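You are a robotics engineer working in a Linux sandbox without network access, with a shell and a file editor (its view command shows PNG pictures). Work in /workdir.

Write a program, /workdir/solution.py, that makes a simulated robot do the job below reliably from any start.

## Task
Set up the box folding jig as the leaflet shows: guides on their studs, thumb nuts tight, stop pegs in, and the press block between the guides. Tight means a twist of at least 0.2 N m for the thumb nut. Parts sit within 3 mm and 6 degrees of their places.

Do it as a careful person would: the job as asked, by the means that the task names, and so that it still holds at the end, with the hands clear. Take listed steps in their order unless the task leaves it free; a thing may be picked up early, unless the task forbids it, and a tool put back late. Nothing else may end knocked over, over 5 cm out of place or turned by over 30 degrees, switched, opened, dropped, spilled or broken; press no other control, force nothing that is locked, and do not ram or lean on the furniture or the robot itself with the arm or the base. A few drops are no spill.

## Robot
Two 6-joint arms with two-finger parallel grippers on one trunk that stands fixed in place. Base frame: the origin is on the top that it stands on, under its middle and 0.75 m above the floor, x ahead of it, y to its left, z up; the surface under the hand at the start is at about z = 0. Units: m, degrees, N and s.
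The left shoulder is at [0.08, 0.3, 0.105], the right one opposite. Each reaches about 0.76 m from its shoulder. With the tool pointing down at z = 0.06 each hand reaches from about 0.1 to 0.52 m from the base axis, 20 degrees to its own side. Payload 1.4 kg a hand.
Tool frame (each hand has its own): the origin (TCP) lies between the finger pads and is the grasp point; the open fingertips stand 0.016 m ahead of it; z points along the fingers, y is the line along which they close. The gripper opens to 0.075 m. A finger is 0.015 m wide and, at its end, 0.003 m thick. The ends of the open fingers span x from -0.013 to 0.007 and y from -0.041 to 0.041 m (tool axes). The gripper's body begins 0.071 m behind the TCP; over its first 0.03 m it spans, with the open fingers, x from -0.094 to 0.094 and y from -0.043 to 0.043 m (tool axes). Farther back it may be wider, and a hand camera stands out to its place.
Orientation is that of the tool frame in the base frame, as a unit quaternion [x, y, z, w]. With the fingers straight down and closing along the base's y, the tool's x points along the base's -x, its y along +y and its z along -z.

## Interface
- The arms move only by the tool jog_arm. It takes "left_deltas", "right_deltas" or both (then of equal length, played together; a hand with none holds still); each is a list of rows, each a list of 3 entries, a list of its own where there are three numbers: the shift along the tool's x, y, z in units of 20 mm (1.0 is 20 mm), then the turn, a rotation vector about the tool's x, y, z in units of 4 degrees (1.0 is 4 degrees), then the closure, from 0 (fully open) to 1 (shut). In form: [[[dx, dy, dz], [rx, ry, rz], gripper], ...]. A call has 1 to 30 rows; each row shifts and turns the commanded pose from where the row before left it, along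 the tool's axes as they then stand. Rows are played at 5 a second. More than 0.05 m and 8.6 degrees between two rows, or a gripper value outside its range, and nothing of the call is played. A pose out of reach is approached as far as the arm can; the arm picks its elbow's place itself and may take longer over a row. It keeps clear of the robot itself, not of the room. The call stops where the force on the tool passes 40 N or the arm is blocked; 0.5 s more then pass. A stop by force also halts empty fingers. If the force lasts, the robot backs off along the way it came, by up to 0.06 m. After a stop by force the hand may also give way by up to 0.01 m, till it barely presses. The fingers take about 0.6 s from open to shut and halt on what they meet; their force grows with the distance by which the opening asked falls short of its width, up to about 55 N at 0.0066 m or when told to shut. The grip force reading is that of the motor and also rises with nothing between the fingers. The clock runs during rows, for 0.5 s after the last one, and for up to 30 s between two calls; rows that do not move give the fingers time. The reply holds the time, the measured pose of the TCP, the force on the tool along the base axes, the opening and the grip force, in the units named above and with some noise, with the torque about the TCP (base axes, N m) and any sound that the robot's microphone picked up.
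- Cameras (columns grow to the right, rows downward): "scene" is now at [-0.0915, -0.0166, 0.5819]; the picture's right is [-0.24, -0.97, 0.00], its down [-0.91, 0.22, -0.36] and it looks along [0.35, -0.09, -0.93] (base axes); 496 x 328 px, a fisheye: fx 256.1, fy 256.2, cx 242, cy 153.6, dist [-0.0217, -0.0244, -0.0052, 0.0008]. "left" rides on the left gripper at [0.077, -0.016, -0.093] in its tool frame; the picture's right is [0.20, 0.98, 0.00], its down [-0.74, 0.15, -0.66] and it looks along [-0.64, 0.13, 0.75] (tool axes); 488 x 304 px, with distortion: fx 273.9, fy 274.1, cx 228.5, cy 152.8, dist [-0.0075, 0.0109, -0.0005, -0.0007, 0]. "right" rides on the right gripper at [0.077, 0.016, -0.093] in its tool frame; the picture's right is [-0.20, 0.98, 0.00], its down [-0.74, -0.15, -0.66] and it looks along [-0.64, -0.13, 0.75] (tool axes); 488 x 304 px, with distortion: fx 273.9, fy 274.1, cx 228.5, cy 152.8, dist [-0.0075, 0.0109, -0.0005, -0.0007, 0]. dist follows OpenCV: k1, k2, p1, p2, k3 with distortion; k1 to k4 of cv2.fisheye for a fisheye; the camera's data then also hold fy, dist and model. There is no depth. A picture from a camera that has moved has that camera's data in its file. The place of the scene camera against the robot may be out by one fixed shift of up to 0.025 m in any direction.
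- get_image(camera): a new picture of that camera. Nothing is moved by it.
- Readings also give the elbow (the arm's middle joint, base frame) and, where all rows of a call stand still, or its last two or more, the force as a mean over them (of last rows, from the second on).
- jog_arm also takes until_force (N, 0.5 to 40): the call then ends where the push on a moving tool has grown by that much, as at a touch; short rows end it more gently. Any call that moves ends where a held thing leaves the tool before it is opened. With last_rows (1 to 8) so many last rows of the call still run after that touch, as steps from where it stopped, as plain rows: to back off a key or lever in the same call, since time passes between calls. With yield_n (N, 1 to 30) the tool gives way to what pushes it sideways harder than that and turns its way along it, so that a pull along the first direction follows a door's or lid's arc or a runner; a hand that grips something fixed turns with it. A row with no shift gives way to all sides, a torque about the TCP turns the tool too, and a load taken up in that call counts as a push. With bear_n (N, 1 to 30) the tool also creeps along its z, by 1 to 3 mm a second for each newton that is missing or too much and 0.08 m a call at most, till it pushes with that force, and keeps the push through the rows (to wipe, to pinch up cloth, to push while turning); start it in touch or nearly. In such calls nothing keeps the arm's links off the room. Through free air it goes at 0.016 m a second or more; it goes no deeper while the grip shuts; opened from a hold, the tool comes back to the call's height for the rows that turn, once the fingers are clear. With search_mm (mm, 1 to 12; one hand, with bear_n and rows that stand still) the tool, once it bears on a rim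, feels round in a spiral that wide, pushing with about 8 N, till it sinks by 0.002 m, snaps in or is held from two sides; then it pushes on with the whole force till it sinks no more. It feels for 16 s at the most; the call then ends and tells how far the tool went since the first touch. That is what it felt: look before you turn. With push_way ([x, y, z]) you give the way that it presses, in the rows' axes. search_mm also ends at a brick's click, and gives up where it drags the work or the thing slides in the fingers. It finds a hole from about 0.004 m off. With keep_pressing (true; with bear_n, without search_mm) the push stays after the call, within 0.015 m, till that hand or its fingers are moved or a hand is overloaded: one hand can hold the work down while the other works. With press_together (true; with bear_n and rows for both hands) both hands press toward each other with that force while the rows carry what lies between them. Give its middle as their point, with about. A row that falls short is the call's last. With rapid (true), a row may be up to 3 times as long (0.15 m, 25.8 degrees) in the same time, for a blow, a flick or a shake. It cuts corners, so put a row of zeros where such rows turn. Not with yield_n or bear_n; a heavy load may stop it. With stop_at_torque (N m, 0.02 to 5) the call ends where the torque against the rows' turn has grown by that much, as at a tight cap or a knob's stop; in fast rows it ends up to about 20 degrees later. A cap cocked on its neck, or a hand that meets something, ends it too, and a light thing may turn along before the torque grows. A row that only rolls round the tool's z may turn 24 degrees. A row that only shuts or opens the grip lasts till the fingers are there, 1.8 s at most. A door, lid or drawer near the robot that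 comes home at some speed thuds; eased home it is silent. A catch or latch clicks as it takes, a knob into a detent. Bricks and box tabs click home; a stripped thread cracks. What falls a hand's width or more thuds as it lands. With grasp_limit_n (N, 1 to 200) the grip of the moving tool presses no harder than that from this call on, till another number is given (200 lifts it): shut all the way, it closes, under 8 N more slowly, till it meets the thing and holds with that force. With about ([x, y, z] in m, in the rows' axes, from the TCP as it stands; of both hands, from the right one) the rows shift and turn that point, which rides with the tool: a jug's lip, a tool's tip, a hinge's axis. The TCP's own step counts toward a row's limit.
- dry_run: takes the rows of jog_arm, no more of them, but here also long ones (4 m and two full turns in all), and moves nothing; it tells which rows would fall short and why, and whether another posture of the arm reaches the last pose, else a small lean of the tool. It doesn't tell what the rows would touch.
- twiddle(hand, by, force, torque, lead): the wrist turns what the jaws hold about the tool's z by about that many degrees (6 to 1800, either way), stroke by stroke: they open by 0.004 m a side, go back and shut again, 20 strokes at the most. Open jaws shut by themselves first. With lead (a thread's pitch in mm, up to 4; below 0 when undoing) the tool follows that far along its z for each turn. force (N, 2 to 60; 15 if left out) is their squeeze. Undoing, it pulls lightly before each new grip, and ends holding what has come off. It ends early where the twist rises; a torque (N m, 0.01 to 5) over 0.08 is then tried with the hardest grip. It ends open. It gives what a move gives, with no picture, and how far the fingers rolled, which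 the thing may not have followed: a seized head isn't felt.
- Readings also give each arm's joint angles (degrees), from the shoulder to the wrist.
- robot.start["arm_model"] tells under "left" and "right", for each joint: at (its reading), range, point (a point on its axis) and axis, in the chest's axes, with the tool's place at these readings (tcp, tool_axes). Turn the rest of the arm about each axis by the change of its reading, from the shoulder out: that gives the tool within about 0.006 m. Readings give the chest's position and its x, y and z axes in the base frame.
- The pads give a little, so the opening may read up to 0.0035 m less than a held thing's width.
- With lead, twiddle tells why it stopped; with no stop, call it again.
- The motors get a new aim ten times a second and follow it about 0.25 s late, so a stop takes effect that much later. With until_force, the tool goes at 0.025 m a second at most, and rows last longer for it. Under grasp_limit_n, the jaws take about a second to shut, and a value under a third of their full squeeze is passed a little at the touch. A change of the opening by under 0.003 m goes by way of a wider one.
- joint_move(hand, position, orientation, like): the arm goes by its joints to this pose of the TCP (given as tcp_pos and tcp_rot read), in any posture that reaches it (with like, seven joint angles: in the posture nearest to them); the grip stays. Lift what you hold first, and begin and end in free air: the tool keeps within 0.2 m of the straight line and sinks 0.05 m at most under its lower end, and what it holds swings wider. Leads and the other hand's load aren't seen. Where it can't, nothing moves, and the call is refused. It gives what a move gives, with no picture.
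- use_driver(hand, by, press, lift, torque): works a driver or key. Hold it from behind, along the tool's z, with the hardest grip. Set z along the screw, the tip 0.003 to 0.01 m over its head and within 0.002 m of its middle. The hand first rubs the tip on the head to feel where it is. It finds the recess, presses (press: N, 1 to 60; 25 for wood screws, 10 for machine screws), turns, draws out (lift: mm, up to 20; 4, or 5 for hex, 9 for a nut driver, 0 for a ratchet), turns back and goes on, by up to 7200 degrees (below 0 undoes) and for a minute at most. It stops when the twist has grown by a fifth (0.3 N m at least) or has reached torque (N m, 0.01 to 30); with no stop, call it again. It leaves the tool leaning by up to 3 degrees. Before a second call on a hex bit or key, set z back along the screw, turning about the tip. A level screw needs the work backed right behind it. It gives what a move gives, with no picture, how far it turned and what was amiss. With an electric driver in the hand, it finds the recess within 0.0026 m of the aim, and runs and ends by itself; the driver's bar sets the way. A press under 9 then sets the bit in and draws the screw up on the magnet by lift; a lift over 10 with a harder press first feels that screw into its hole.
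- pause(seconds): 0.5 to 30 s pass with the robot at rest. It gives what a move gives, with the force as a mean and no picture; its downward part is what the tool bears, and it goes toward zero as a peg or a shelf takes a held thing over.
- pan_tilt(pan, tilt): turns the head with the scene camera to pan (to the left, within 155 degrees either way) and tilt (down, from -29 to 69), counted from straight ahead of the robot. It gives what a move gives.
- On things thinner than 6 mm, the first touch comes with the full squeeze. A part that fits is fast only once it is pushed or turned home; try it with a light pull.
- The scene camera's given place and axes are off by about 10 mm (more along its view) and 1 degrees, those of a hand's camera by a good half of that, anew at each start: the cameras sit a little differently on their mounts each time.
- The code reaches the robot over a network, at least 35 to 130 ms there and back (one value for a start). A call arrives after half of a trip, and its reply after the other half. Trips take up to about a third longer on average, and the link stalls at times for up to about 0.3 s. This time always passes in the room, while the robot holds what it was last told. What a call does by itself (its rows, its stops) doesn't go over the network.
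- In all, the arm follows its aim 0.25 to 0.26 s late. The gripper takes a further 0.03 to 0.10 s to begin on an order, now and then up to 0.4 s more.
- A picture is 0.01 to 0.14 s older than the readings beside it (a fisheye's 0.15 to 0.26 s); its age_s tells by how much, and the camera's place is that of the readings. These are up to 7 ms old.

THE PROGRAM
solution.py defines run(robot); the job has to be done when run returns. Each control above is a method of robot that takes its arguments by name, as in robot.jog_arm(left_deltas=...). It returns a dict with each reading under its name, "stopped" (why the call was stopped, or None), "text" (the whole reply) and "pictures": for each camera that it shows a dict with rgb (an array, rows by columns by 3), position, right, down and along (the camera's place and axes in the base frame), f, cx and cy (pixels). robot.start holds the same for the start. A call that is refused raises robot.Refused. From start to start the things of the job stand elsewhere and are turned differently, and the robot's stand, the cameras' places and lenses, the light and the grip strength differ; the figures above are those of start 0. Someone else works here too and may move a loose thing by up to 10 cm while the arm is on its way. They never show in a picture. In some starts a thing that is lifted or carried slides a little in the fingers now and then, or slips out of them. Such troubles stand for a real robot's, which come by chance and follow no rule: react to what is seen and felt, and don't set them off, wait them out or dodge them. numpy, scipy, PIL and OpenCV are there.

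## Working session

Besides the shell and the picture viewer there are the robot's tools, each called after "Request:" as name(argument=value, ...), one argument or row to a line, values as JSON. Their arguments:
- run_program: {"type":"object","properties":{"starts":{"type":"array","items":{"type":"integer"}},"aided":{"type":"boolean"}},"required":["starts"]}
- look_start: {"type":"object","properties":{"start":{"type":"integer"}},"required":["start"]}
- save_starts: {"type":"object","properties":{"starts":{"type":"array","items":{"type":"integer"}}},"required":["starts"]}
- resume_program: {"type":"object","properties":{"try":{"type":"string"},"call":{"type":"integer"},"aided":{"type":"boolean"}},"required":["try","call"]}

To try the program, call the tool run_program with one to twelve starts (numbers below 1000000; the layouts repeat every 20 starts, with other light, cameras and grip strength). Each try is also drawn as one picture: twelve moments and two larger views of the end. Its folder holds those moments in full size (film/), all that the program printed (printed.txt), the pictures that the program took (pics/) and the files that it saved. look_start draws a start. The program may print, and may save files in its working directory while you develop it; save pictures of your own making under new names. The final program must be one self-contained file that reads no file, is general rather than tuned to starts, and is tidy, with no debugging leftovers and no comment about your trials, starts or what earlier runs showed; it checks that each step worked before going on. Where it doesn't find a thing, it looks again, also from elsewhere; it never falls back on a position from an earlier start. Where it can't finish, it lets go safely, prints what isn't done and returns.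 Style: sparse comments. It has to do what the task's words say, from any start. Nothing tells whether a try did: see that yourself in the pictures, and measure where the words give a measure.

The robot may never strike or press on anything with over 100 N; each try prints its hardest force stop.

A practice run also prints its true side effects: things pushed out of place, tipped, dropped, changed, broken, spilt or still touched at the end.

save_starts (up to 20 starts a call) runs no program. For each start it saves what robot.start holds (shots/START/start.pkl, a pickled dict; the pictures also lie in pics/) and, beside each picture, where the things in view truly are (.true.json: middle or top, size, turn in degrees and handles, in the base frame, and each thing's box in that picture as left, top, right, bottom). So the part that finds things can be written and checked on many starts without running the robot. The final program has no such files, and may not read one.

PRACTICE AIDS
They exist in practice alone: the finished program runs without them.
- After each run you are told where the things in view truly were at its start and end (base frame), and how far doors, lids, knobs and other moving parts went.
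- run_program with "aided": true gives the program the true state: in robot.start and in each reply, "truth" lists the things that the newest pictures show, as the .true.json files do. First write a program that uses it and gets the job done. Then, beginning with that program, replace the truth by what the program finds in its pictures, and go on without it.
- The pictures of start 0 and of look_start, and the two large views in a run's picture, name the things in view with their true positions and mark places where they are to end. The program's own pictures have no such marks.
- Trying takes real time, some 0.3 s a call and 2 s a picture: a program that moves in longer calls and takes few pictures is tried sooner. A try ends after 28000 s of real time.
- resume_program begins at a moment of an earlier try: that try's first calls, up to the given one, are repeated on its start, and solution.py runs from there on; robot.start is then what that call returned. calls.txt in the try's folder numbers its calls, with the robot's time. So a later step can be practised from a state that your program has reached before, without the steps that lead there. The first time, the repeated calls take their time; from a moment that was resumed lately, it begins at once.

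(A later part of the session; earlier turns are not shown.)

Request:
run_program(
  starts=[12,7,5,16,3,14],
  aided=true,
)

```text
start 12: the program ran to its end; ended at 378 s after 187 calls; force stops 0; side effects: none; picture: runs/011_start12/film.png
truly, at the start (base frame, m): blue guide middle [0.433, 0.216, 0.03], turned -86.0 degrees; blue guide middle [0.433, 0.313, 0.03], turned -96.0 degrees; yellow guide middle [0.324, 0.23, 0.03], turned -112.0 degrees; yellow guide middle [0.308, 0.317, 0.03], turned -83.0 degrees; stop peg middle [0.25, -0.222, 0.032], turned 90.0 degrees; stop peg middle [0.25, -0.288, 0.032], turned 90.0 degrees; wooden press block middle [0.435, -0.255, 0.041], turned -90.0 degrees; thumb nut middle [0.317, -0.182, 0.016], turned 90.0 degrees; thumb nut middle [0.317, -0.234, 0.016], turned 90.0 degrees; thumb nut middle [0.317, -0.286, 0.016], turned 90.0 degrees; thumb nut middle [0.317, -0.338, 0.016], turned 90.0 degrees; jig plate middle [0.365, 0.005, 0.025], turned -90.0 degrees; white parts board middle [0.365, 0.005, 0.01], turned -90.0 degrees; jig leaflet middle [0.622, 0.005, 0.133], turned -90.0 degrees
truly, at the end (base frame, m): blue guide middle [0.283, -0.001, 0.042], turned -92.0 degrees; blue guide middle [0.476, -0.01, 0.042], turned 90.0 degrees; yellow guide middle [0.384, 0.1, 0.042], turned 177.0 degrees; yellow guide middle [0.375, -0.11, 0.042], turned -1.0 degrees; stop peg middle [0.257, -0.227, 0.032], turned 88.0 degrees; stop peg middle [0.255, -0.293, 0.032], turned 89.0 degrees; wooden press block middle [0.441, -0.264, 0.041], turned -91.0 degrees; thumb nut middle [0.494, -0.01, 0.036], turned 139.0 degrees; thumb nut middle [0.323, -0.24, 0.016], turned 89.0 degrees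; thumb nut middle [0.322, -0.292, 0.016], turned 89.0 degrees; thumb nut middle [0.321, -0.344, 0.016], turned 89.0 degrees; jig plate middle [0.38, -0.005, 0.025], turned -92.0 degrees; white parts board middle [0.376, -0.002, 0.01], turned -91.0 degrees
far thumb nut stopped in row 13 (left hand): the held thing left the tool; the commanded pose is now the measured one

start 7: the program ran to its end; ended at 834 s after 401 calls; force stops 0; side effects: none; picture: runs/011_start7/film.png
truly, at the start (base frame, m): blue guide middle [0.438, 0.255, 0.03], turned -87.0 degrees; blue guide middle [0.433, 0.363, 0.03], turned -96.0 degrees; yellow guide middle [0.308, 0.264, 0.03], turned -93.0 degrees; yellow guide middle [0.308, 0.367, 0.03], turned -83.0 degrees; stop peg middle [0.25, -0.172, 0.032], turned 90.0 degrees; stop peg middle [0.25, -0.238, 0.032], turned 90.0 degrees; wooden press block middle [0.435, -0.205, 0.041], turned -90.0 degrees; thumb nut middle [0.317, -0.132, 0.016], turned 90.0 degrees; thumb nut middle [0.317, -0.184, 0.016], turned 90.0 degrees; thumb nut middle [0.317, -0.236, 0.016], turned 90.0 degrees; thumb nut middle [0.317, -0.288, 0.016], turned 90.0 degrees; jig plate middle [0.365, 0.055, 0.025], turned -90.0 degrees; white parts board middle [0.365, 0.055, 0.01], turned -90.0 degrees; jig leaflet middle [0.622, 0.055, 0.133], turned -90.0 degrees
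truly, at the end (base frame, m): blue guide middle [0.268, 0.055, 0.042], turned -89.0 degrees; blue guide middle [0.461, 0.055, 0.042], turned 93.0 degrees; yellow guide middle [0.364, -0.051, 0.042], turned 1.0 degrees; yellow guide middle [0.365, 0.161, 0.042], turned 179.0 degrees; stop peg middle [0.269, 0.16, 0.032], turned 127.0 degrees; wooden press block middle [0.364, 0.055, 0.053], turned -90.0 degrees; thumb nut middle [0.365, 0.179, 0.036], turned -99.0 degrees; thumb nut middle [0.365, -0.068, 0.036], turned -11.0 degrees; thumb nut middle [0.25, 0.055, 0.036], turned -143.0 degrees; jig plate middle [0.365, 0.055, 0.025], turned -90.0 degrees; white parts board middle [0.365, 0.055, 0.01], turned -90.0 degrees

start 5: the program ran to its end; ended at 832 s after 390 calls; force stops 0; side effects: none; picture: runs/011_start5/film.png
truly, at the start (base frame, m): blue guide middle [0.38, 0.318, 0.03], turned 6.0 degrees; blue guide middle [0.383, 0.413, 0.03], turned -96.0 degrees; yellow guide middle [0.258, 0.314, 0.03], turned -93.0 degrees; stop peg middle [0.246, -0.102, 0.016], turned 95.0 degrees; stop peg middle [0.2, -0.188, 0.032], turned 90.0 degrees; wooden press block middle [0.385, -0.155, 0.041], turned -90.0 degrees; thumb nut middle [0.286, -0.072, 0.016], turned -105.0 degrees; thumb nut middle [0.267, -0.134, 0.016], turned 90.0 degrees; thumb nut middle [0.267, -0.186, 0.016], turned 90.0 degrees; thumb nut middle [0.267, -0.238, 0.016], turned 90.0 degrees; jig plate middle [0.315, 0.105, 0.025], turned -90.0 degrees; white parts board middle [0.315, 0.105, 0.01], turned -90.0 degrees; jig leaflet middle [0.572, 0.105, 0.133], turned -90.0 degrees
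truly, at the end (base frame, m): blue guide middle [0.218, 0.105, 0.042], turned -89.0 degrees; blue guide middle [0.411, 0.105, 0.042], turned 90.0 degrees; yellow guide middle [0.314, 0.0, 0.042], turned 1.0 degrees; yellow guide middle [0.315, 0.21, 0.042], turned -180.0 degrees; stop peg middle [0.411, 0.0, 0.032], turned -172.0 degrees; stop peg middle [0.219, 0.21, 0.032], turned -106.0 degrees; wooden press block middle [0.312, 0.105, 0.053], turned -90.0 degrees; thumb nut middle [0.429, 0.105, 0.036], turned -146.0 degrees; thumb nut middle [0.315, 0.228, 0.036], turned 129.0 degrees; thumb nut middle [0.315, -0.019, 0.036], turned 18.0 degrees; thumb nut middle [0.2, 0.105, 0.036], turned -163.0 degrees; jig plate middle [0.315, 0.105, 0.025], turned -90.0 degrees; white parts board middle [0.315, 0.105, 0.01], turned -90.0 degrees; jig leaflet middle [0.572, 0.105, 0.133], turned -90.0 degrees

start 16: the program ran to its end; ended at 975 s after 450 calls; force stops 0; side effects: none; picture: runs/011_start16/film.png
truly, at the start (base frame, m): blue guide middle [0.433, 0.266, 0.03], turned -86.0 degrees; blue guide middle [0.433, 0.363, 0.03], turned -96.0 degrees; yellow guide middle [0.33, 0.254, 0.03], turned 131.0 degrees; yellow guide middle [0.308, 0.367, 0.03], turned -83.0 degrees; stop peg middle [0.248, -0.121, 0.016], turned 1.0 degrees; stop peg middle [0.25, -0.238, 0.032], turned 90.0 degrees; wooden press block middle [0.435, -0.205, 0.041], turned -90.0 degrees; thumb nut middle [0.317, -0.132, 0.016], turned 90.0 degrees; thumb nut middle [0.317, -0.184, 0.016], turned 90.0 degrees; thumb nut middle [0.317, -0.236, 0.016], turned 90.0 degrees; thumb nut middle [0.317, -0.288, 0.016], turned 90.0 degrees; jig plate middle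 [0.365, 0.055, 0.025], turned -90.0 degrees; white parts board middle [0.365, 0.055, 0.01], turned -90.0 degrees; jig leaflet middle [0.622, 0.055, 0.133], turned -90.0 degrees
truly, at the end (base frame, m): blue guide middle [0.267, 0.055, 0.042], turned -90.0 degrees; blue guide middle [0.46, 0.055, 0.042], turned 93.0 degrees; yellow guide middle [0.364, 0.16, 0.042], turned -179.0 degrees; yellow guide middle [0.365, -0.05, 0.042], turned 1.0 degrees; stop peg middle [0.319, -0.234, 0.016], turned 180.0 degrees; stop peg middle [0.268, 0.16, 0.032], turned 141.0 degrees; wooden press block middle [0.435, -0.205, 0.041], turned -90.0 degrees; thumb nut middle [0.479, 0.055, 0.036], turned 93.0 degrees; thumb nut middle [0.364, 0.179, 0.036], turned 121.0 degrees; thumb nut middle [0.25, 0.055, 0.036], turned 179.0 degrees; thumb nut middle [0.365, -0.068, 0.036], turned 33.0 degrees; jig plate middle [0.364, 0.055, 0.025], turned -90.0 degrees; white parts board middle [0.365, 0.055, 0.01], turned -90.0 degrees
far right stop peg no way to take the stop peg to its place

start 3: the program ran to its end; ended at 844 s after 394 calls; force stops 0; side effects: none; picture: runs/011_start3/film.png
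truly, at the start (base frame, m): blue guide middle [0.388, 0.314, 0.03], turned -6.0 degrees; blue guide middle [0.383, 0.413, 0.03], turned -96.0 degrees; yellow guide middle [0.258, 0.314, 0.03], turned -93.0 degrees; yellow guide middle [0.258, 0.417, 0.03], turned -83.0 degrees; stop peg middle [0.2, -0.122, 0.032], turned 90.0 degrees; stop peg middle [0.2, -0.188, 0.032], turned 90.0 degrees; wooden press block middle [0.385, -0.155, 0.041], turned -90.0 degrees; thumb nut middle [0.247, -0.069, 0.016], turned -145.0 degrees; thumb nut middle [0.267, -0.134, 0.016], turned 90.0 degrees; thumb nut middle [0.267, -0.186, 0.016], turned 90.0 degrees; thumb nut middle [0.267, -0.238, 0.016], turned 90.0 degrees; jig plate middle [0.315, 0.105, 0.025], turned -90.0 degrees; white parts board middle [0.315, 0.105, 0.01], turned -90.0 degrees; jig leaflet middle [0.572, 0.105, 0.133], turned -90.0 degrees
truly, at the end (base frame, m): blue guide middle [0.219, 0.105, 0.042], turned -90.0 degrees; blue guide middle [0.411, 0.105, 0.042], turned 89.0 degrees; yellow guide middle [0.315, 0.0, 0.042], turned 1.0 degrees; yellow guide middle [0.315, 0.21, 0.042], turned 180.0 degrees; stop peg middle [0.219, 0.21, 0.032], turned 139.0 degrees; wooden press block middle [0.313, 0.103, 0.053], turned -90.0 degrees; thumb nut middle [0.43, 0.105, 0.036], turned -143.0 degrees; thumb nut middle [0.315, 0.228, 0.036], turned 15.0 degrees; thumb nut middle [0.315, -0.019, 0.036], turned 30.0 degrees; thumb nut middle [0.201, 0.105, 0.036], turned -150.0 degrees; jig plate middle [0.315, 0.105, 0.025], turned -90.0 degrees; white parts board middle [0.315, 0.105, 0.01], turned -90.0 degrees; jig leaflet middle [0.572, 0.105, 0.133], turned -90.0 degrees

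start 14: the program ran to its end; ended at 570 s after 387 calls; force stops 0; side effects: none; picture: runs/011_start14/film.png
truly, at the start (base frame, m): blue guide middle [0.433, 0.316, 0.03], turned -86.0 degrees; blue guide middle [0.433, 0.413, 0.03], turned -96.0 degrees; yellow guide middle [0.308, 0.314, 0.03], turned -93.0 degrees; yellow guide middle [0.308, 0.417, 0.03], turned -83.0 degrees; stop peg middle [0.25, -0.122, 0.032], turned 90.0 degrees; stop peg middle [0.25, -0.188, 0.032], turned 90.0 degrees; wooden press block middle [0.435, -0.155, 0.041], turned -90.0 degrees; thumb nut middle [0.317, -0.082, 0.016], turned 90.0 degrees; thumb nut middle [0.317, -0.134, 0.016], turned 90.0 degrees; thumb nut middle [0.317, -0.186, 0.016], turned 90.0 degrees; thumb nut middle [0.317, -0.238, 0.016], turned 90.0 degrees; jig plate middle [0.365, 0.105, 0.025], turned -90.0 degrees; white parts board middle [0.365, 0.105, 0.01], turned -90.0 degrees; jig leaflet middle [0.622, 0.105, 0.133], turned -90.0 degrees
truly, at the end (base frame, m): blue guide middle [0.268, 0.105, 0.042], turned -90.0 degrees; blue guide middle [0.461, 0.105, 0.042], turned 89.0 degrees; yellow guide middle [0.365, 0.0, 0.042], turned 1.0 degrees; yellow guide middle [0.365, 0.21, 0.042], turned 179.0 degrees; stop peg middle [0.25, -0.122, 0.032], turned 90.0 degrees; stop peg middle [0.25, -0.188, 0.032], turned 90.0 degrees; wooden press block middle [0.435, -0.155, 0.041], turned -90.0 degrees; thumb nut middle [0.48, 0.105, 0.042], turned 143.0 degrees; thumb nut middle [0.393, -0.065, 0.016], turned 85.0 degrees; thumb nut middle [0.36, 0.106, 0.028], turned 162.0 degrees; thumb nut middle [0.317, -0.238, 0.016], turned 90.0 degrees; jig plate middle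 [0.365, 0.105, 0.025], turned -90.0 degrees; white parts board middle [0.365, 0.105, 0.01], turned -90.0 degrees
far thumb nut stopped in row 1 (left hand): the held thing left the tool; the commanded pose is now the measured one
```

```bash
cd /workdir; for s in 12 7 5 16 3 14; do echo == $s; tail -1 runs/011_start$s/log.txt; grep -c . runs/011_start$s/log.txt; grep -E "TROUBLE|SNAP" runs/011_start$s/log.txt | cut -c1-150; done
```

```text
== 12
[187 378s r1120] END real 1120 cpu 22
177
[31 46s r125] SNAP near guide
[45 71s r179] SNAP far guide
[60 95s r222] SNAP left guide
[75 120s r267] SNAP right guide
[89 147s r326] TROUBLE the thumb nut was not lifted
[152 309s r927] TROUBLE stopped in row 9 (left hand): the held thing left the tool; the commanded pose is now the measured one
[162 330s r996] TROUBLE stopped in row 9 (left hand): the held thing left the tool; the commanded pose is now the measured one
[170 344s r1031] TROUBLE stopped in row 11 (left hand): the held thing left the tool; the commanded pose is now the measured one
[178 358s r1074] TROUBLE stopped in row 11 (left hand): the held thing left the tool; the commanded pose is now the measured one
[186 374s r1113] TROUBLE stopped in row 13 (left hand): the held thing left the tool; the commanded pose is now the measured one
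[186 374s r1113] SNAP far thumb nut
== 7
[401 834s r2016] END real 2016 cpu 42
412
[29 45s r153] SNAP near guide
[46 74s r257] SNAP far guide
[65 105s r331] SNAP left guide
[95 150s r410] SNAP right guide
[158 294s r851] SNAP far thumb nut
[225 450s r1290] SNAP left thumb nut
[286 604s r1643] SNAP near thumb nut
[340 737s r1872] SNAP right thumb nut
[359 766s r1910] SNAP near left stop peg
[386 807s r1969] SNAP far right stop peg
[400 830s r2012] SNAP press block
== 5
[390 832s r1953] END real 1953 cpu 47
393
[29 44s r149] SNAP near guide
[42 67s r230] SNAP far guide
[58 94s r299] SNAP left guide
[80 126s r365] SNAP right guide
[132 249s r724] SNAP far thumb nut
[191 386s r1125] SNAP left thumb nut
[258 556s r1510] SNAP near thumb nut
[313 697s r1786] SNAP right thumb nut
[329 729s r1822] SNAP near left stop peg
[366 794s r1907] SNAP far right stop peg
[389 827s r1946] SNAP press block
== 16
[450 974s r2310] END real 2310 cpu 66
443
[33 51s r156] SNAP near guide
[50 80s r257] SNAP far guide
[65 104s r311] SNAP left guide
[93 146s r389] SNAP right guide
[165 317s r914] SNAP far thumb nut
[231 489s r1366] TROUBLE stopped in row 15 (left hand): the held thing left the tool; the commanded pose is now the measured one
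[251 528s r1454] SNAP left thumb nut
[316 685s r1789] SNAP near thumb nut
[379 836s r2048] SNAP right thumb nut
[401 869s r2106] SNAP near left stop peg
[423 909s r2187] TROUBLE stopped in row 11 (right hand): the held thing left the tool; the commanded pose is now the measured one
[446 949s r2273] TROUBLE no way to take the stop peg to its place
[447 956s r2283] TROUBLE no way to take the stop peg to its place
[448 962s r2293] TROUBLE no way to take the stop peg to its place
[449 967s r2302] TROUBLE no way to take the stop peg to its place
[449 967s r2302] SNAP far right stop peg
== 3
[394 844s r1902] END real 1902 cpu 46
383
[27 40s r122] SNAP near guide
[44 70s r185] SNAP far guide
[61 97s r235] SNAP left guide
[77 122s r278] SNAP right guide
[133 266s r711] SNAP far thumb nut
[192 415s r1134] SNAP left thumb nut
[210 447s r1194] TROUBLE the thumb nut does not sit in the fingers as it should
[271 594s r1519] SNAP near thumb nut
[324 721s r1728] SNAP right thumb nut
[364 792s r1816] SNAP near left stop peg
[379 817s r1860] SNAP far right stop peg
[393 839s r1897] SNAP press block
== 14
[387 570s r1806] END real 1806 cpu 41
335
[29 44s r147] SNAP near guide
[46 73s r246] SNAP far guide
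[59 95s r303] SNAP left guide
[75 121s r357] SNAP right guide
[185 276s r893] TROUBLE the thumb nut did not go into its place
[270 397s r1312] TROUBLE the thumb nut did not go into its place
[289 428s r1372] TROUBLE stopped in row 11 (left hand): the held thing left the tool; the commanded pose is now the measured one
[371 543s r1776] TROUBLE the thumb nut did not go into its place
[386 566s r1803] TROUBLE stopped in row 1 (left hand): the held thing left the tool; the commanded pose is now the measured one
[386 566s r1803] SNAP far thumb nut
```

```bash
cd /workdir; grep -E "sweep|turned|twist|after|\] nut|back|TROUBLE|TEXT" runs/011_start12/log.txt | cut -c1-220
```

```text
[89 147s r326] TROUBLE the thumb nut was not lifted
[107 176s r382] sweep left 1.093 [  41.85 -108.15]
[109 179s r389] nut True 33.56 33.5 ([114.0, 0.0, 42.0], 155.0, 0)
[112 184s r407] nut True 33.85 33.56 ([115.0, 0.0, 42.0], 155.0, 0)
[113 187s r422] turned 150.5 [-6.3  2.7  2. ] [ 0.01 -0.02  0.11] 0.023 ([114.0, 0.0, 42.0], 141.0, 0)
[114 191s r433] back [ 2.18 -1.81 -1.89 -0.64 -0.41 -0.58] ([115.0, 0.0, 42.0], 140.0, 0)
[115 194s r452] turned 148.8 [-6.2  2.4 -0.1] [0.06 0.06 0.06] 0.0248 ([114.0, 0.0, 42.0], -3.0, 0)
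[116 198s r463] back [ 4.27 -2.01 -7.51 -0.31 -0.25 -0.66] ([114.0, 0.0, 42.0], -1.0, 0)
[117 201s r480] turned 149.3 [-5.9  2.1 -0.1] [0.04 0.06 0.09] 0.025 ([115.0, -1.0, 41.0], -152.0, 0)
[118 205s r493] back [ 2.9  -1.74  0.65 -0.55 -0.85 -0.86] ([115.0, -1.0, 41.0], -147.0, 0)
[119 205s r496] nut True 33.02 32.6 ([115.0, -1.0, 41.0], -147.0, 0)
[120 209s r512] turned 149.6 [-5.3  2.6  1. ] [0.08 0.11 0.04] 0.0246 ([114.0, -1.0, 41.0], 57.0, 0)
[121 212s r522] back [ 5.77 -4.8   6.49 -1.59 -1.87 -0.62] ([114.0, -1.0, 41.0], 60.0, 0)
[122 216s r536] turned 149.6 [-5.6  2.9  0.1] [0.   0.01 0.08] 0.0248 ([115.0, -1.0, 40.0], -93.0, 0)
[123 220s r546] back [ 6.37 -4.12  1.65 -1.1  -1.57 -0.51] ([115.0, -1.0, 40.0], -92.0, 0)
[124 223s r563] turned 149.1 [-6.2  3.1 -0.6] [0.05 0.11 0.04] 0.0246 ([115.0, -1.0, 40.0], 118.0, 0)
[125 227s r575] back [ 5.38 -3.81  7.17 -1.34 -1.9  -0.59] ([115.0, -1.0, 40.0], 124.0, 0)
[126 227s r576] nut True 31.54 31.77 ([115.0, -1.0, 40.0], 124.0, 0)
[127 231s r595] turned 150.5 [-6.   3.1  2.2] [0.05 0.05 0.06] 0.025 ([115.0, -1.0, 39.0], -28.0, 0)
[128 235s r607] back [ 4.56 -2.9   8.36 -1.5  -1.69 -0.77] ([115.0, -1.0, 39.0], -27.0, 0)
[129 238s r622] turned 149.1 [-6.2  3.   0.1] [0.12 0.09 0.05] 0.025 ([115.0, -1.0, 39.0], -178.0, 0)
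[130 242s r635] back [ 7.42 -5.62  5.51 -1.7  -2.13 -0.86] ([115.0, -1.0, 39.0], -169.0, 0)
[131 246s r652] turned 149.1 [-6.9  2.1  0.4] [ 0.02 -0.01  0.08] 0.0248 ([114.0, -1.0, 39.0], 31.0, 0)
[132 249s r662] back [ 1.61 -1.52 -2.41 -0.3  -0.37 -0.47] ([114.0, -1.0, 39.0], 43.0, 0)
[133 249s r664] nut True 30.77 30.29 ([114.0, -1.0, 39.0], 43.0, 0)
[134 253s r678] turned 150.4 [-4.8  1.7  0.2] [0.05 0.03 0.09] 0.0253 ([114.0, -1.0, 38.0], -104.0, 0)
[135 256s r688] back [ 7.82 -5.57  6.52 -1.6  -2.33 -0.81] ([114.0, -1.0, 38.0], -99.0, 0)
[136 260s r705] turned 148.9 [-6.5  3.5  1.1] [0.01 0.01 0.1 ] 0.0248 ([114.0, -1.0, 38.0], 117.0, 0)
[137 264s r721] back [11.74 -9.79  4.14 -1.98 -2.98 -0.82] ([114.0, -1.0, 38.0], 134.0, 0)
[138 267s r738] turned 149.8 [-1.5 -0.1 -0.3] [0.05 0.09 0.1 ] 0.0251 ([114.0, -4.0, 37.0], -29.0, 0)
[139 271s r752] back [ 13.79 -10.19   2.96  -2.33  -3.5   -0.59] ([114.0, -4.0, 38.0], 1.0, 0)
[140 271s r754] nut False 29.52 29.52 ([114.0, -4.0, 38.0], 1.0, 0)
[141 274s r775] turned 149.5 [-4.9  2.1  0.7] [0.05 0.04 0.12] 0.0253 ([114.0, -4.0, 37.0], -153.0, 0)
[142 278s r793] back [12.25 -9.54  3.7  -2.58 -3.23 -0.46] ([114.0, -4.0, 37.0], -123.0, 0)
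[143 281s r813] turned 149.9 [-5.4  2.6 -0.1] [-0.07  0.01  0.09] 0.025 ([114.0, -4.0, 37.0], 87.0, 0)
[144 285s r828] back [11.04 -8.36 -0.75 -1.96 -2.62 -0.32] ([114.0, -4.0, 37.0], 116.0, 0)
[145 288s r846] turned 150 [-5.6  0.8  0.3] [0.02 0.04 0.08] 0.0253 ([114.0, -4.0, 36.0], -33.0, 0)
[146 292s r861] back [10.75 -7.47 -2.14 -1.57 -2.4  -0.87] ([114.0, -4.0, 37.0], -5.0, 0)
[147 292s r864] nut False 28.27 28.27 ([114.0, -4.0, 37.0], -5.0, 0)
[148 295s r879] turned 149.7 [-5.   1.9 -0.9] [0.05 0.1  0.06] 0.0253 ([114.0, -4.0, 36.0], -153.0, 0)
[149 299s r893] back [ 13.79 -10.11   6.48  -2.72  -3.51  -0.53] ([114.0, -4.0, 36.0], -125.0, 0)
[150 302s r907] turned 149.3 [-5.1  1.4 -0.2] [-0.01 -0.04  0.11] 0.0248 ([114.0, -4.0, 36.0], 145.0, 0)
[151 306s r918] back [ 9.73 -7.01 -3.05 -1.23 -2.2  -0.42] ([114.0, -4.0, 36.0], 145.0, 0)
[152 309s r927] TEXT jog_arm stopped in row 9 (left hand): the held thing left the tool; the commanded pose is now the measured one ['stopped in row 9 (left hand): the held thing left the tool; the commanded pose is now 
[152 309s r927] TROUBLE stopped in row 9 (left hand): the held thing left the tool; the commanded pose is now the measured one
[154 312s r935] sweep left 0.8264 [  36.06 -107.94]
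[156 315s r941] nut False 28 28 ([114.0, -4.0, 36.0], 142.0, 0)
[159 320s r956] nut False 28 28 ([114.0, -5.0, 36.0], 142.0, 0)
[160 324s r970] turned 143.2 [-5.7  4.2 -2.3] [ 0.08 -0.14  0.05] 0.0238 ([114.0, -5.0, 36.0], 142.0, 0)
[161 327s r984] back [  7.15 -10.02   1.    -2.25  -1.64  -0.73] ([114.0, -5.0, 36.0], 142.0, 0)
[162 330s r996] TEXT jog_arm stopped in row 9 (left hand): the held thing left the tool; the commanded pose is now the measured one ['stopped in row 9 (left hand): the held thing left the tool; the commanded pose is now 
[162 330s r996] TROUBLE stopped in row 9 (left hand): the held thing left the tool; the commanded pose is now the measured one
[164 334s r1002] sweep left 0.8264 [  36.06 -107.94]
[166 337s r1007] nut False 28 28 ([114.0, -5.0, 36.0], 142.0, 0)
[169 341s r1020] nut False 28 28 ([114.0, -5.0, 36.0], 142.0, 0)
[170 344s r1031] TEXT jog_arm stopped in row 11 (left hand): the held thing left the tool; the commanded pose is now the measured one ['stopped in row 11 (left hand): the held thing left the tool; the commanded pose is n
[170 344s r1031] TROUBLE stopped in row 11 (left hand): the held thing left the tool; the commanded pose is now the measured one
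[172 348s r1041] sweep left 0.8264 [  36.05 -107.95]
[174 351s r1048] nut False 28 28 ([114.0, -5.0, 36.0], 141.0, 0)
[177 355s r1061] nut False 28 28 ([114.0, -5.0, 36.0], 141.0, 0)
[178 358s r1074] TEXT jog_arm stopped in row 11 (left hand): the held thing left the tool; the commanded pose is now the measured one ['stopped in row 11 (left hand): the held thing left the tool; the commanded pose is n
[178 358s r1074] TROUBLE stopped in row 11 (left hand): the held thing left the tool; the commanded pose is now the measured one
[180 362s r1082] sweep left 0.8264 [  36.04 -107.96]
[182 366s r1089] nut False 28 28 ([114.0, -5.0, 36.0], 141.0, 0)
[185 370s r1100] nut False 28 28 ([114.0, -5.0, 36.0], 141.0, 0)
[186 374s r1113] TEXT jog_arm stopped in row 13 (left hand): the held thing left the tool; the commanded pose is now the measured one ['stopped in row 13 (left hand): the held thing left the tool; the commanded pose is n
[186 374s r1113] TROUBLE stopped in row 13 (left hand): the held thing left the tool; the commanded pose is now the measured one
```

```bash
cd /workdir; grep -E "sweep|turned|twist|after|\] nut|back|TROUBLE|TEXT" runs/011_start7/log.txt | cut -c1-150 | head -130
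```

```text
[114 178s r468] sweep left 0.405 [  59.28 -120.72]
[116 182s r473] nut True 33.59 33.97 ([114.0, 0.0, 42.0], 126.0, 0)
[119 186s r479] nut True 33.95 33.59 ([114.0, 0.0, 42.0], 126.0, 0)
[120 190s r490] turned 179.9 [-6.6  4.2 -0.2] [ 0.   -0.07  0.05] 0.0252 ([114.0, 0.0, 41.0], -49.0, 0)
[121 194s r497] back [ 1.23 -0.7  -2.1   0.03  0.23 -0.6 ] ([114.0, 0.0, 41.0], -49.0, 0)
[122 198s r510] turned 179.4 [-6.8  4.1 -0.4] [ 0.   -0.15  0.07] 0.0249 ([114.0, 0.0, 41.0], 134.0, 0)
[123 202s r516] back [ 2.05 -0.99  3.9  -0.23 -0.45 -0.68] ([114.0, 0.0, 41.0], 134.0, 0)
[124 205s r531] turned 179.1 [-7.8  4.  -0.4] [ 0.02 -0.09  0.05] 0.0246 ([114.0, 0.0, 41.0], -44.0, 0)
[125 209s r537] back [ 0.54 -0.92  2.41 -0.14 -0.41 -0.58] ([114.0, 0.0, 41.0], -44.0, 0)
[126 209s r539] nut True 32.29 32.46 ([114.0, 0.0, 41.0], -44.0, 0)
[127 213s r552] turned 178.9 [-7.8  4.2 -0.7] [ 0.03 -0.09  0.03] 0.0246 ([114.0, 0.0, 40.0], 137.0, 0)
[128 217s r562] back [ 0.02 -0.05  2.07 -0.22 -0.32 -0.46] ([114.0, 0.0, 40.0], 136.0, 0)
[129 220s r583] turned 179 [-6.9  3.6  0.2] [ 0.12 -0.02  0.08] 0.0246 ([114.0, 0.0, 40.0], -43.0, 0)
[130 224s r589] back [ 0.02 -0.04  1.48 -0.16 -0.16 -0.54] ([114.0, 0.0, 40.0], -43.0, 0)
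[131 228s r609] turned 179.2 [-6.3  4.2  0.7] [ 0.   -0.06  0.04] 0.0246 ([114.0, 0.0, 39.0], 137.0, 0)
[132 232s r620] back [ 0.31 -0.13  1.1  -0.12  0.   -0.52] ([114.0, 0.0, 39.0], 137.0, 0)
[133 232s r622] nut True 30.96 30.79 ([114.0, 0.0, 39.0], 137.0, 0)
[134 235s r638] turned 179.2 [-6.8  3.5  0.3] [ 0.08 -0.01  0.06] 0.0246 ([114.0, 0.0, 39.0], -42.0, 0)
[135 239s r647] back [-0.2  -0.32  1.71 -0.13 -0.01 -0.42] ([114.0, 0.0, 39.0], -41.0, 0)
[136 243s r667] turned 179.7 [-7.1  4.7  0.9] [-0.05 -0.16  0.07] 0.0246 ([114.0, 0.0, 38.0], 137.0, 0)
[137 247s r677] back [ 0.09 -0.31  1.89 -0.17 -0.17 -0.44] ([114.0, 0.0, 38.0], 138.0, 0)
[138 250s r695] turned 179.1 [-6.8  2.7 -0.9] [ 0.11 -0.02  0.08] 0.0249 ([114.0, 0.0, 38.0], -42.0, 0)
[139 254s r703] back [-1.11  1.34  0.06  0.08  0.11 -0.5 ] ([114.0, 0.0, 38.0], -42.0, 0)
[140 254s r704] nut True 29.32 29.47 ([114.0, 0.0, 38.0], -42.0, 0)
[141 258s r720] turned 179.4 [-3.1  1.5  0.3] [ 0.09 -0.03  0.07] 0.0249 ([114.0, 0.0, 37.0], 137.0, 0)
[142 262s r729] back [ 0.07  0.55  0.56 -0.04  0.03 -0.4 ] ([114.0, 0.0, 37.0], 141.0, 0)
[143 266s r747] turned 179.5 [-7.6  3.4  0.1] [0.06 0.   0.07] 0.0249 ([114.0, 0.0, 37.0], -39.0, 0)
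[144 269s r760] back [ 2.17 -0.17  5.94 -0.41 -0.72 -0.44] ([114.0, 0.0, 37.0], -37.0, 0)
[145 273s r780] turned 179.5 [-6.7  2.9  0.2] [0.12 0.04 0.03] 0.0249 ([114.0, 0.0, 36.0], 144.0, 0)
[146 277s r790] back [-0.45  1.79 -1.07  0.11  0.25 -0.47] ([114.0, 0.0, 36.0], 144.0, 0)
[147 277s r792] nut True 28.02 28 ([114.0, 0.0, 36.0], 144.0, 0)
[148 281s r807] turned 178.5 [-6.4  3.9  0.7] [-0.01 -0.07  0.24] 0.0249 ([114.0, 0.0, 36.0], 110.0, 0)
[149 285s r817] back [-1.03  1.26 -0.84  0.08  0.49 -0.36] ([114.0, 0.0, 36.0], 110.0, 0)
[150 285s r819] nut True 27.98 28 ([114.0, 0.0, 36.0], 110.0, 0)
[152 288s r828] twist 4 1.542 [ 5.9 -4.5  3. ] [0.22 0.07 0.34] 0.0244 ([114.0, 0.0, 36.0], 109.0, 0)
[153 289s r833] twist 8 4.725 [ 5.9 -3.6  4.4] [-0.11 -0.2   0.41] 0.0244 ([114.0, 0.0, 36.0], 106.0, 0)
[154 290s r839] twist 12 8.439 [ 4.  -3.7  3.9] [-0.17 -0.31  0.52] 0.0244 ([114.0, 0.0, 36.0], 102.0, 0)
[155 290s r843] twist 16 11.94 [ 4.6 -4.3  4.1] [-0.01 -0.19  0.6 ] 0.0244 ([114.0, 0.0, 36.0], 99.0, 0)
[157 292s r848] after [ 0.02 -0.02 -0.03] ([114.0, 0.0, 36.0], 98.0, 0)
[183 335s r961] sweep left 0.405 [  85.73 -130.27]
[185 338s r968] nut True 33.87 34 ([0.0, 124.0, 42.0], -69.0, 0)
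[187 340s r973] nut True 33.94 33.87 ([0.0, 124.0, 42.0], -69.0, 0)
[188 344s r988] turned 216.7 [-3.4  1.6 -0.3] [-0.01  0.    0.09] 0.0252 ([0.0, 124.0, 41.0], 74.0, 0)
[189 349s r995] back [ 0.8   1.09 -1.22  0.12  0.45 -0.51] ([0.0, 124.0, 41.0], 74.0, 0)
[190 353s r1011] turned 215.3 [-3.4  1.   0.1] [-0.04  0.02  0.07] 0.0249 ([0.0, 124.0, 41.0], -142.0, 0)
[191 357s r1019] back [-1.38  0.86 -1.52  0.12  0.43 -0.43] ([0.0, 124.0, 41.0], -142.0, 0)
[192 361s r1038] turned 215.6 [-3.   1.6  0.2] [-0.02  0.05  0.08] 0.0249 ([0.0, 124.0, 40.0], 5.0, 0)
[193 365s r1045] back [-0.48 -0.24 -1.15  0.04  0.37 -0.6 ] ([0.0, 124.0, 40.0], 5.0, 0)
[194 365s r1047] nut True 32.17 32.14 ([0.0, 124.0, 40.0], 5.0, 0)
[195 370s r1064] turned 215.4 [-2.3  1.6  0.1] [-0.02  0.04  0.08] 0.0249 ([0.0, 124.0, 40.0], 154.0, 0)
[196 374s r1070] back [-0.39 -0.1  -0.08  0.04  0.39 -0.76] ([0.0, 124.0, 40.0], 154.0, 0)
[197 378s r1084] turned 214.9 [-3.   1.4  0. ] [-0.03  0.07  0.04] 0.0246 ([0.0, 124.0, 39.0], -56.0, 0)
[198 382s r1092] back [-0.09  0.39  0.38  0.03  0.03 -0.56] ([0.0, 124.0, 39.0], -56.0, 0)
[199 386s r1107] turned 215.4 [-2.9  1.1 -0.2] [-0.03  0.08  0.07] 0.0246 ([0.0, 124.0, 38.0], 95.0, 0)
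[200 390s r1114] back [-1.29  0.24 -0.92 -0.05  0.13 -0.62] ([0.0, 124.0, 38.0], 94.0, 0)
[201 390s r1115] nut True 30.44 30.38 ([0.0, 124.0, 38.0], 94.0, 0)
[202 394s r1133] turned 214.9 [-3.5  1.9  0.6] [-0.01  0.05  0.05] 0.0249 ([0.0, 124.0, 38.0], -114.0, 0)
[203 398s r1140] back [-0.68 -0.22  0.83  0.04  0.2  -0.69] ([0.0, 124.0, 38.0], -114.0, 0)
[204 402s r1161] turned 215.2 [-3.1  1.5  0. ] [-0.01  0.06  0.04] 0.0246 ([0.0, 124.0, 37.0], 34.0, 0)
[205 406s r1167] back [-1.67  0.21  0.45  0.13  0.28 -0.69] ([0.0, 124.0, 37.0], 34.0, 0)
[206 411s r1183] turned 215.7 [-4.   2.7 -1. ] [-0.13 -0.17  0.08] 0.0246 ([0.0, 124.0, 37.0], -176.0, 0)
[207 415s r1188] back [-1.39  0.    0.51 -0.13  0.23 -0.77] ([0.0, 124.0, 37.0], -177.0, 0)
[208 415s r1190] nut True 28.74 28.65 ([0.0, 124.0, 37.0], -177.0, 0)
[209 419s r1204] turned 214.9 [-2.5  1.2 -0.3] [-0.06  0.02  0.08] 0.0249 ([0.0, 124.0, 36.0], -24.0, 0)
[210 423s r1212] back [-0.31 -1.12  0.21 -0.04  0.11 -0.7 ] ([0.0, 124.0, 36.0], -25.0, 0)
[211 427s r1227] turned 214.5 [-3.1  0.   0.3] [-0.05  0.01  0.18] 0.0249 ([0.0, 124.0, 36.0], -82.0, 0)
[212 431s r1233] back [ 0.18  0.94 -0.1   0.11  0.12 -0.7 ] ([0.0, 124.0, 36.0], -82.0, 0)
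[213 435s r1247] turned 214.5 [-3.3  0.6 -0.6] [-0.09 -0.01  0.21] 0.0249 ([0.0, 124.0, 36.0], -83.0, 0)
[214 439s r1253] back [-1.9  -0.31  0.76 -0.04  0.11 -0.7 ] ([0.0, 124.0, 36.0], -83.0, 0)
[215 439s r1255] nut True 28.06 28 ([0.0, 124.0, 36.0], -83.0, 0)
[217 442s r1263] twist 4 1.39 [ 1.2 -0.9  0.5] [-0.05 -0.14  0.31] 0.0244 ([0.0, 124.0, 36.0], -84.0, 0)
[218 442s r1267] twist 8 4.873 [ 1.9 -0.8  2.3] [-0.02  0.04  0.38] 0.0241 ([0.0, 124.0, 36.0], -87.0, 0)
[219 443s r1270] twist 12 8.832 [ 1.3 -1.1  1. ] [ 0.   -0.04  0.38] 0.0241 ([0.0, 124.0, 36.0], -89.0, 0)
[220 444s r1274] twist 16 12.58 [ 2.7 -1.1  2. ] [-0.08 -0.25  0.47] 0.0241 ([0.0, 124.0, 36.0], -92.0, 0)
[221 445s r1279] twist 20 16.09 [ 1.9 -3.4  1.2] [ 0.01 -0.28  0.53] 0.0241 ([0.0, 124.0, 36.0], -95.0, 0)
[222 446s r1284] twist 24 19.86 [ 3.  -3.2  2.5] [ 0.17 -0.03  0.61] 0.0241 ([0.0, 124.0, 36.0], -99.0, 0)
[224 448s r1288] after [ 0.05 -0.02  0.  ] ([0.0, 124.0, 36.0], -99.0, 0)
[244 483s r1347] sweep right 0.405 [166.1 -49.9]
[246 486s r1352] nut False 34 34 ([-115.0, 0.0, 42.0], -118.0, 0)
[248 488s r1356] nut False 34 34 ([-115.0, 0.0, 42.0], -118.0, 0)
[249 492s r1370] turned 215.6 [-2.6 -3.9 -0.3] [-0.05  0.01  0.1 ] 0.0249 ([-115.0, 0.0, 41.0], 27.0, 0)
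[250 496s r1375] back [ 1.19  0.49  1.17  0.09 -0.19 -0.74] ([-115.0, 0.0, 41.0], 26.0, 0)
[251 501s r1390] turned 214.6 [-2.1 -3.8  0.5] [-0.04 -0.02  0.08] 0.0249 ([-115.0, 0.0, 41.0], 175.0, 0)
[252 505s r1396] back [ 0.99  0.66  0.19  0.   -0.07 -0.61] ([-115.0, 0.0, 41.0], 176.0, 0)
[253 509s r1410] turned 214.9 [-2.1 -3.4 -0.4] [-0.07 -0.02  0.03] 0.0249 ([-115.0, 0.0, 40.0], -35.0, 0)
[254 513s r1416] back [ 0.58  0.06  0.59  0.   -0.07 -0.61] ([-115.0, 0.0, 40.0], -35.0, 0)
[255 513s r1417] nut False 32.21 32.21 ([-115.0, 0.0, 40.0], -35.0, 0)
[256 517s r1429] turned 214.8 [-2.5 -4.7  0.2] [-0.11  0.    0.11] 0.0246 ([-115.0, 0.0, 40.0], 114.0, 0)
[257 522s r1435] back [ 0.28 -0.75  0.68  0.06 -0.1  -0.75] ([-115.0, 0.0, 40.0], 114.0, 0)
[258 526s r1449] turned 214.5 [-2.4 -4.  -0.7] [-0.06 -0.01  0.04] 0.0246 ([-115.0, 0.0, 39.0], -94.0, 0)
[259 530s r1456] back [ 0.92  0.2  -0.43 -0.01  0.12 -0.5 ] ([-115.0, 0.0, 39.0], -94.0, 0)
[260 534s r1469] turned 215.1 [-2.6 -3.5  0.3] [-0.01 -0.02  0.08] 0.0249 ([-115.0, 0.0, 38.0], 56.0, 0)
[261 538s r1475] back [ 0.38 -0.07  0.89 -0.04  0.03 -0.73] ([-115.0, 0.0, 38.0], 56.0, 0)
[262 538s r1476] nut False 30.42 30.42 ([-115.0, 0.0, 38.0], 56.0, 0)
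[263 542s r1491] turned 214.7 [-1.7 -3.7  0.1] [-0.08  0.01  0.05] 0.0246 ([-115.0, 0.0, 38.0], -155.0, 0)
[264 547s r1499] back [ 0.49  0.22  1.32 -0.05  0.01 -0.61] ([-115.0, 0.0, 38.0], -155.0, 0)
[265 551s r1514] turned 214.8 [-2.5 -4.4  0.2] [ 0.05 -0.1   0.11] 0.0249 ([-115.0, 0.0, 37.0], -4.0, 0)
[266 555s r1521] back [ 0.1  -0.64 -0.7  -0.28  0.15 -0.81] ([-115.0, 0.0, 37.0], -5.0, 0)
[267 559s r1537] turned 214.7 [-3.  -4.2 -0.5] [-0.07  0.    0.07] 0.0249 ([-115.0, 0.0, 37.0], 145.0, 0)
[268 563s r1544] back [-0.26  0.12  0.63 -0.09 -0.07 -0.96] ([-115.0, 0.0, 37.0], 145.0, 0)
[269 563s r1545] nut False 28.63 28.63 ([-115.0, 0.0, 37.0], 145.0, 0)
[270 567s r1559] turned 214.4 [-2.  -4.6 -0.6] [-0.13  0.05  0.11] 0.0246 ([-115.0, 0.0, 36.0], -65.0, 0)
[271 571s r1565] back [-0.06 -0.32 -0.23 -0.06  0.11 -0.73] ([-115.0, 0.0, 36.0], -66.0, 0)
[272 575s r1578] turned 214.5 [-2.3 -4.2 -0.2] [ 0.01 -0.06  0.1 ] 0.0252 ([-115.0, 0.0, 36.0], -134.0, 0)
[273 580s r1583] back [-0.96 -1.11  0.38 -0.06  0.23 -0.84] ([-115.0, 0.0, 36.0], -134.0, 0)
[274 584s r1595] turned 214.4 [-1.8 -4.1  0. ] [ 0.03 -0.06  0.11] 0.0252 ([-115.0, 0.0, 36.0], -134.0, 0)
[275 588s r1601] back [ 0.45 -0.5   0.93 -0.07 -0.01 -0.74] ([-115.0, 0.0, 36.0], -134.0, 0)
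[276 588s r1603] nut False 28 28 ([-115.0, 0.0, 36.0], -134.0, 0)
[277 592s r1615] turned 214.6 [-2.4 -4.7 -0.2] [ 0.04 -0.08  0.16] 0.0252 ([-115.0, 0.0, 36.0], -135.0, 0)
[278 596s r1622] back [ 0.31 -0.65 -0.32 -0.29  0.11 -0.71] ([-115.0, 0.0, 36.0], -135.0, 0)
[279 596s r1623] nut False 28 28 ([-115.0, 0.0, 36.0], -135.0, 0)
[281 599s r1629] twist 4 0.9324 [1.1 0.  0.7] [ 0.33 -0.08  0.38] 0.0249 ([-115.0, 0.0, 36.0], -136.0, 0)
[282 600s r1633] twist 8 4.504 [ 1.2 -0.2  0.9] [ 0.51 -0.11  0.5 ] 0.0249 ([-115.0, 0.0, 36.0], -139.0, 0)
[283 601s r1636] twist 12 7.988 [1.7 3.2 2. ] [ 0.35 -0.1   0.59] 0.0249 ([-115.0, 0.0, 36.0], -143.0, 0)
[285 602s r1641] after [ 0.   -0.03 -0.02] ([-115.0, 0.0, 36.0], -143.0, 0)
[300 626s r1686] sweep right 0.405 [143.38 -78.62]
[302 633s r1693] nut True 33.88 33.91 ([0.0, -123.0, 42.0], 17.0, 0)
[304 635s r1696] nut True 33.94 33.88 ([0.0, -123.0, 42.0], 17.0, 0)
[305 639s r1705] turned 222.2 [-3. -3. -1.] [-0.03  0.01  0.07] 0.0252 ([0.0, -123.0, 41.0], 154.0, 0)
[306 644s r1712] back [ 0.59  0.01 -0.65  0.02  0.08 -0.57] ([0.0, -123.0, 41.0], 154.0, 0)
[307 648s r1724] turned 221.2 [-3.5 -2.9  0.3] [-0.02 -0.01  0.06] 0.0249 ([0.0, -123.0, 41.0], -63.0, 0)
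[308 652s r1730] back [-0.41 -0.9   0.07  0.01  0.11 -0.82] ([0.0, -123.0, 41.0], -64.0, 0)
[309 656s r1741] turned 220.9 [-3.2 -3.1 -0.8] [-0.05  0.01  0.04] 0.0252 ([0.0, -123.0, 40.0], 77.0, 0)
[310 660s r1745] back [ 0.62 -0.55 -0.75  0.04  0.21 -0.71] ([0.0, -123.0, 40.0], 77.0, 0)
[311 660s r1746] nut True 31.99 32.09 ([0.0, -123.0, 40.0], 77.0, 0)
[312 665s r1755] turned 221 [-3.3 -2.1  0.4] [-0.02 -0.06  0.1 ] 0.0252 ([0.0, -123.0, 40.0], -144.0, 0)
[313 669s r1759] back [-1.24 -0.41 -1.21 -0.07  0.1  -0.56] ([0.0, -123.0, 40.0], -145.0, 0)
[314 673s r1768] turned 221.3 [-2.4 -2.  -0.7] [-0.01  0.02  0.08] 0.0249 ([0.0, -123.0, 39.0], -3.0, 0)
[315 677s r1771] back [ 0.76  0.2  -0.23 -0.15 -0.11 -0.68] ([0.0, -123.0, 39.0], -3.0, 0)
[316 681s r1779] turned 221 [-3.8 -2.6 -1.1] [0.02 0.01 0.08] 0.0252 ([0.0, -123.0, 38.0], 137.0, 0)
```

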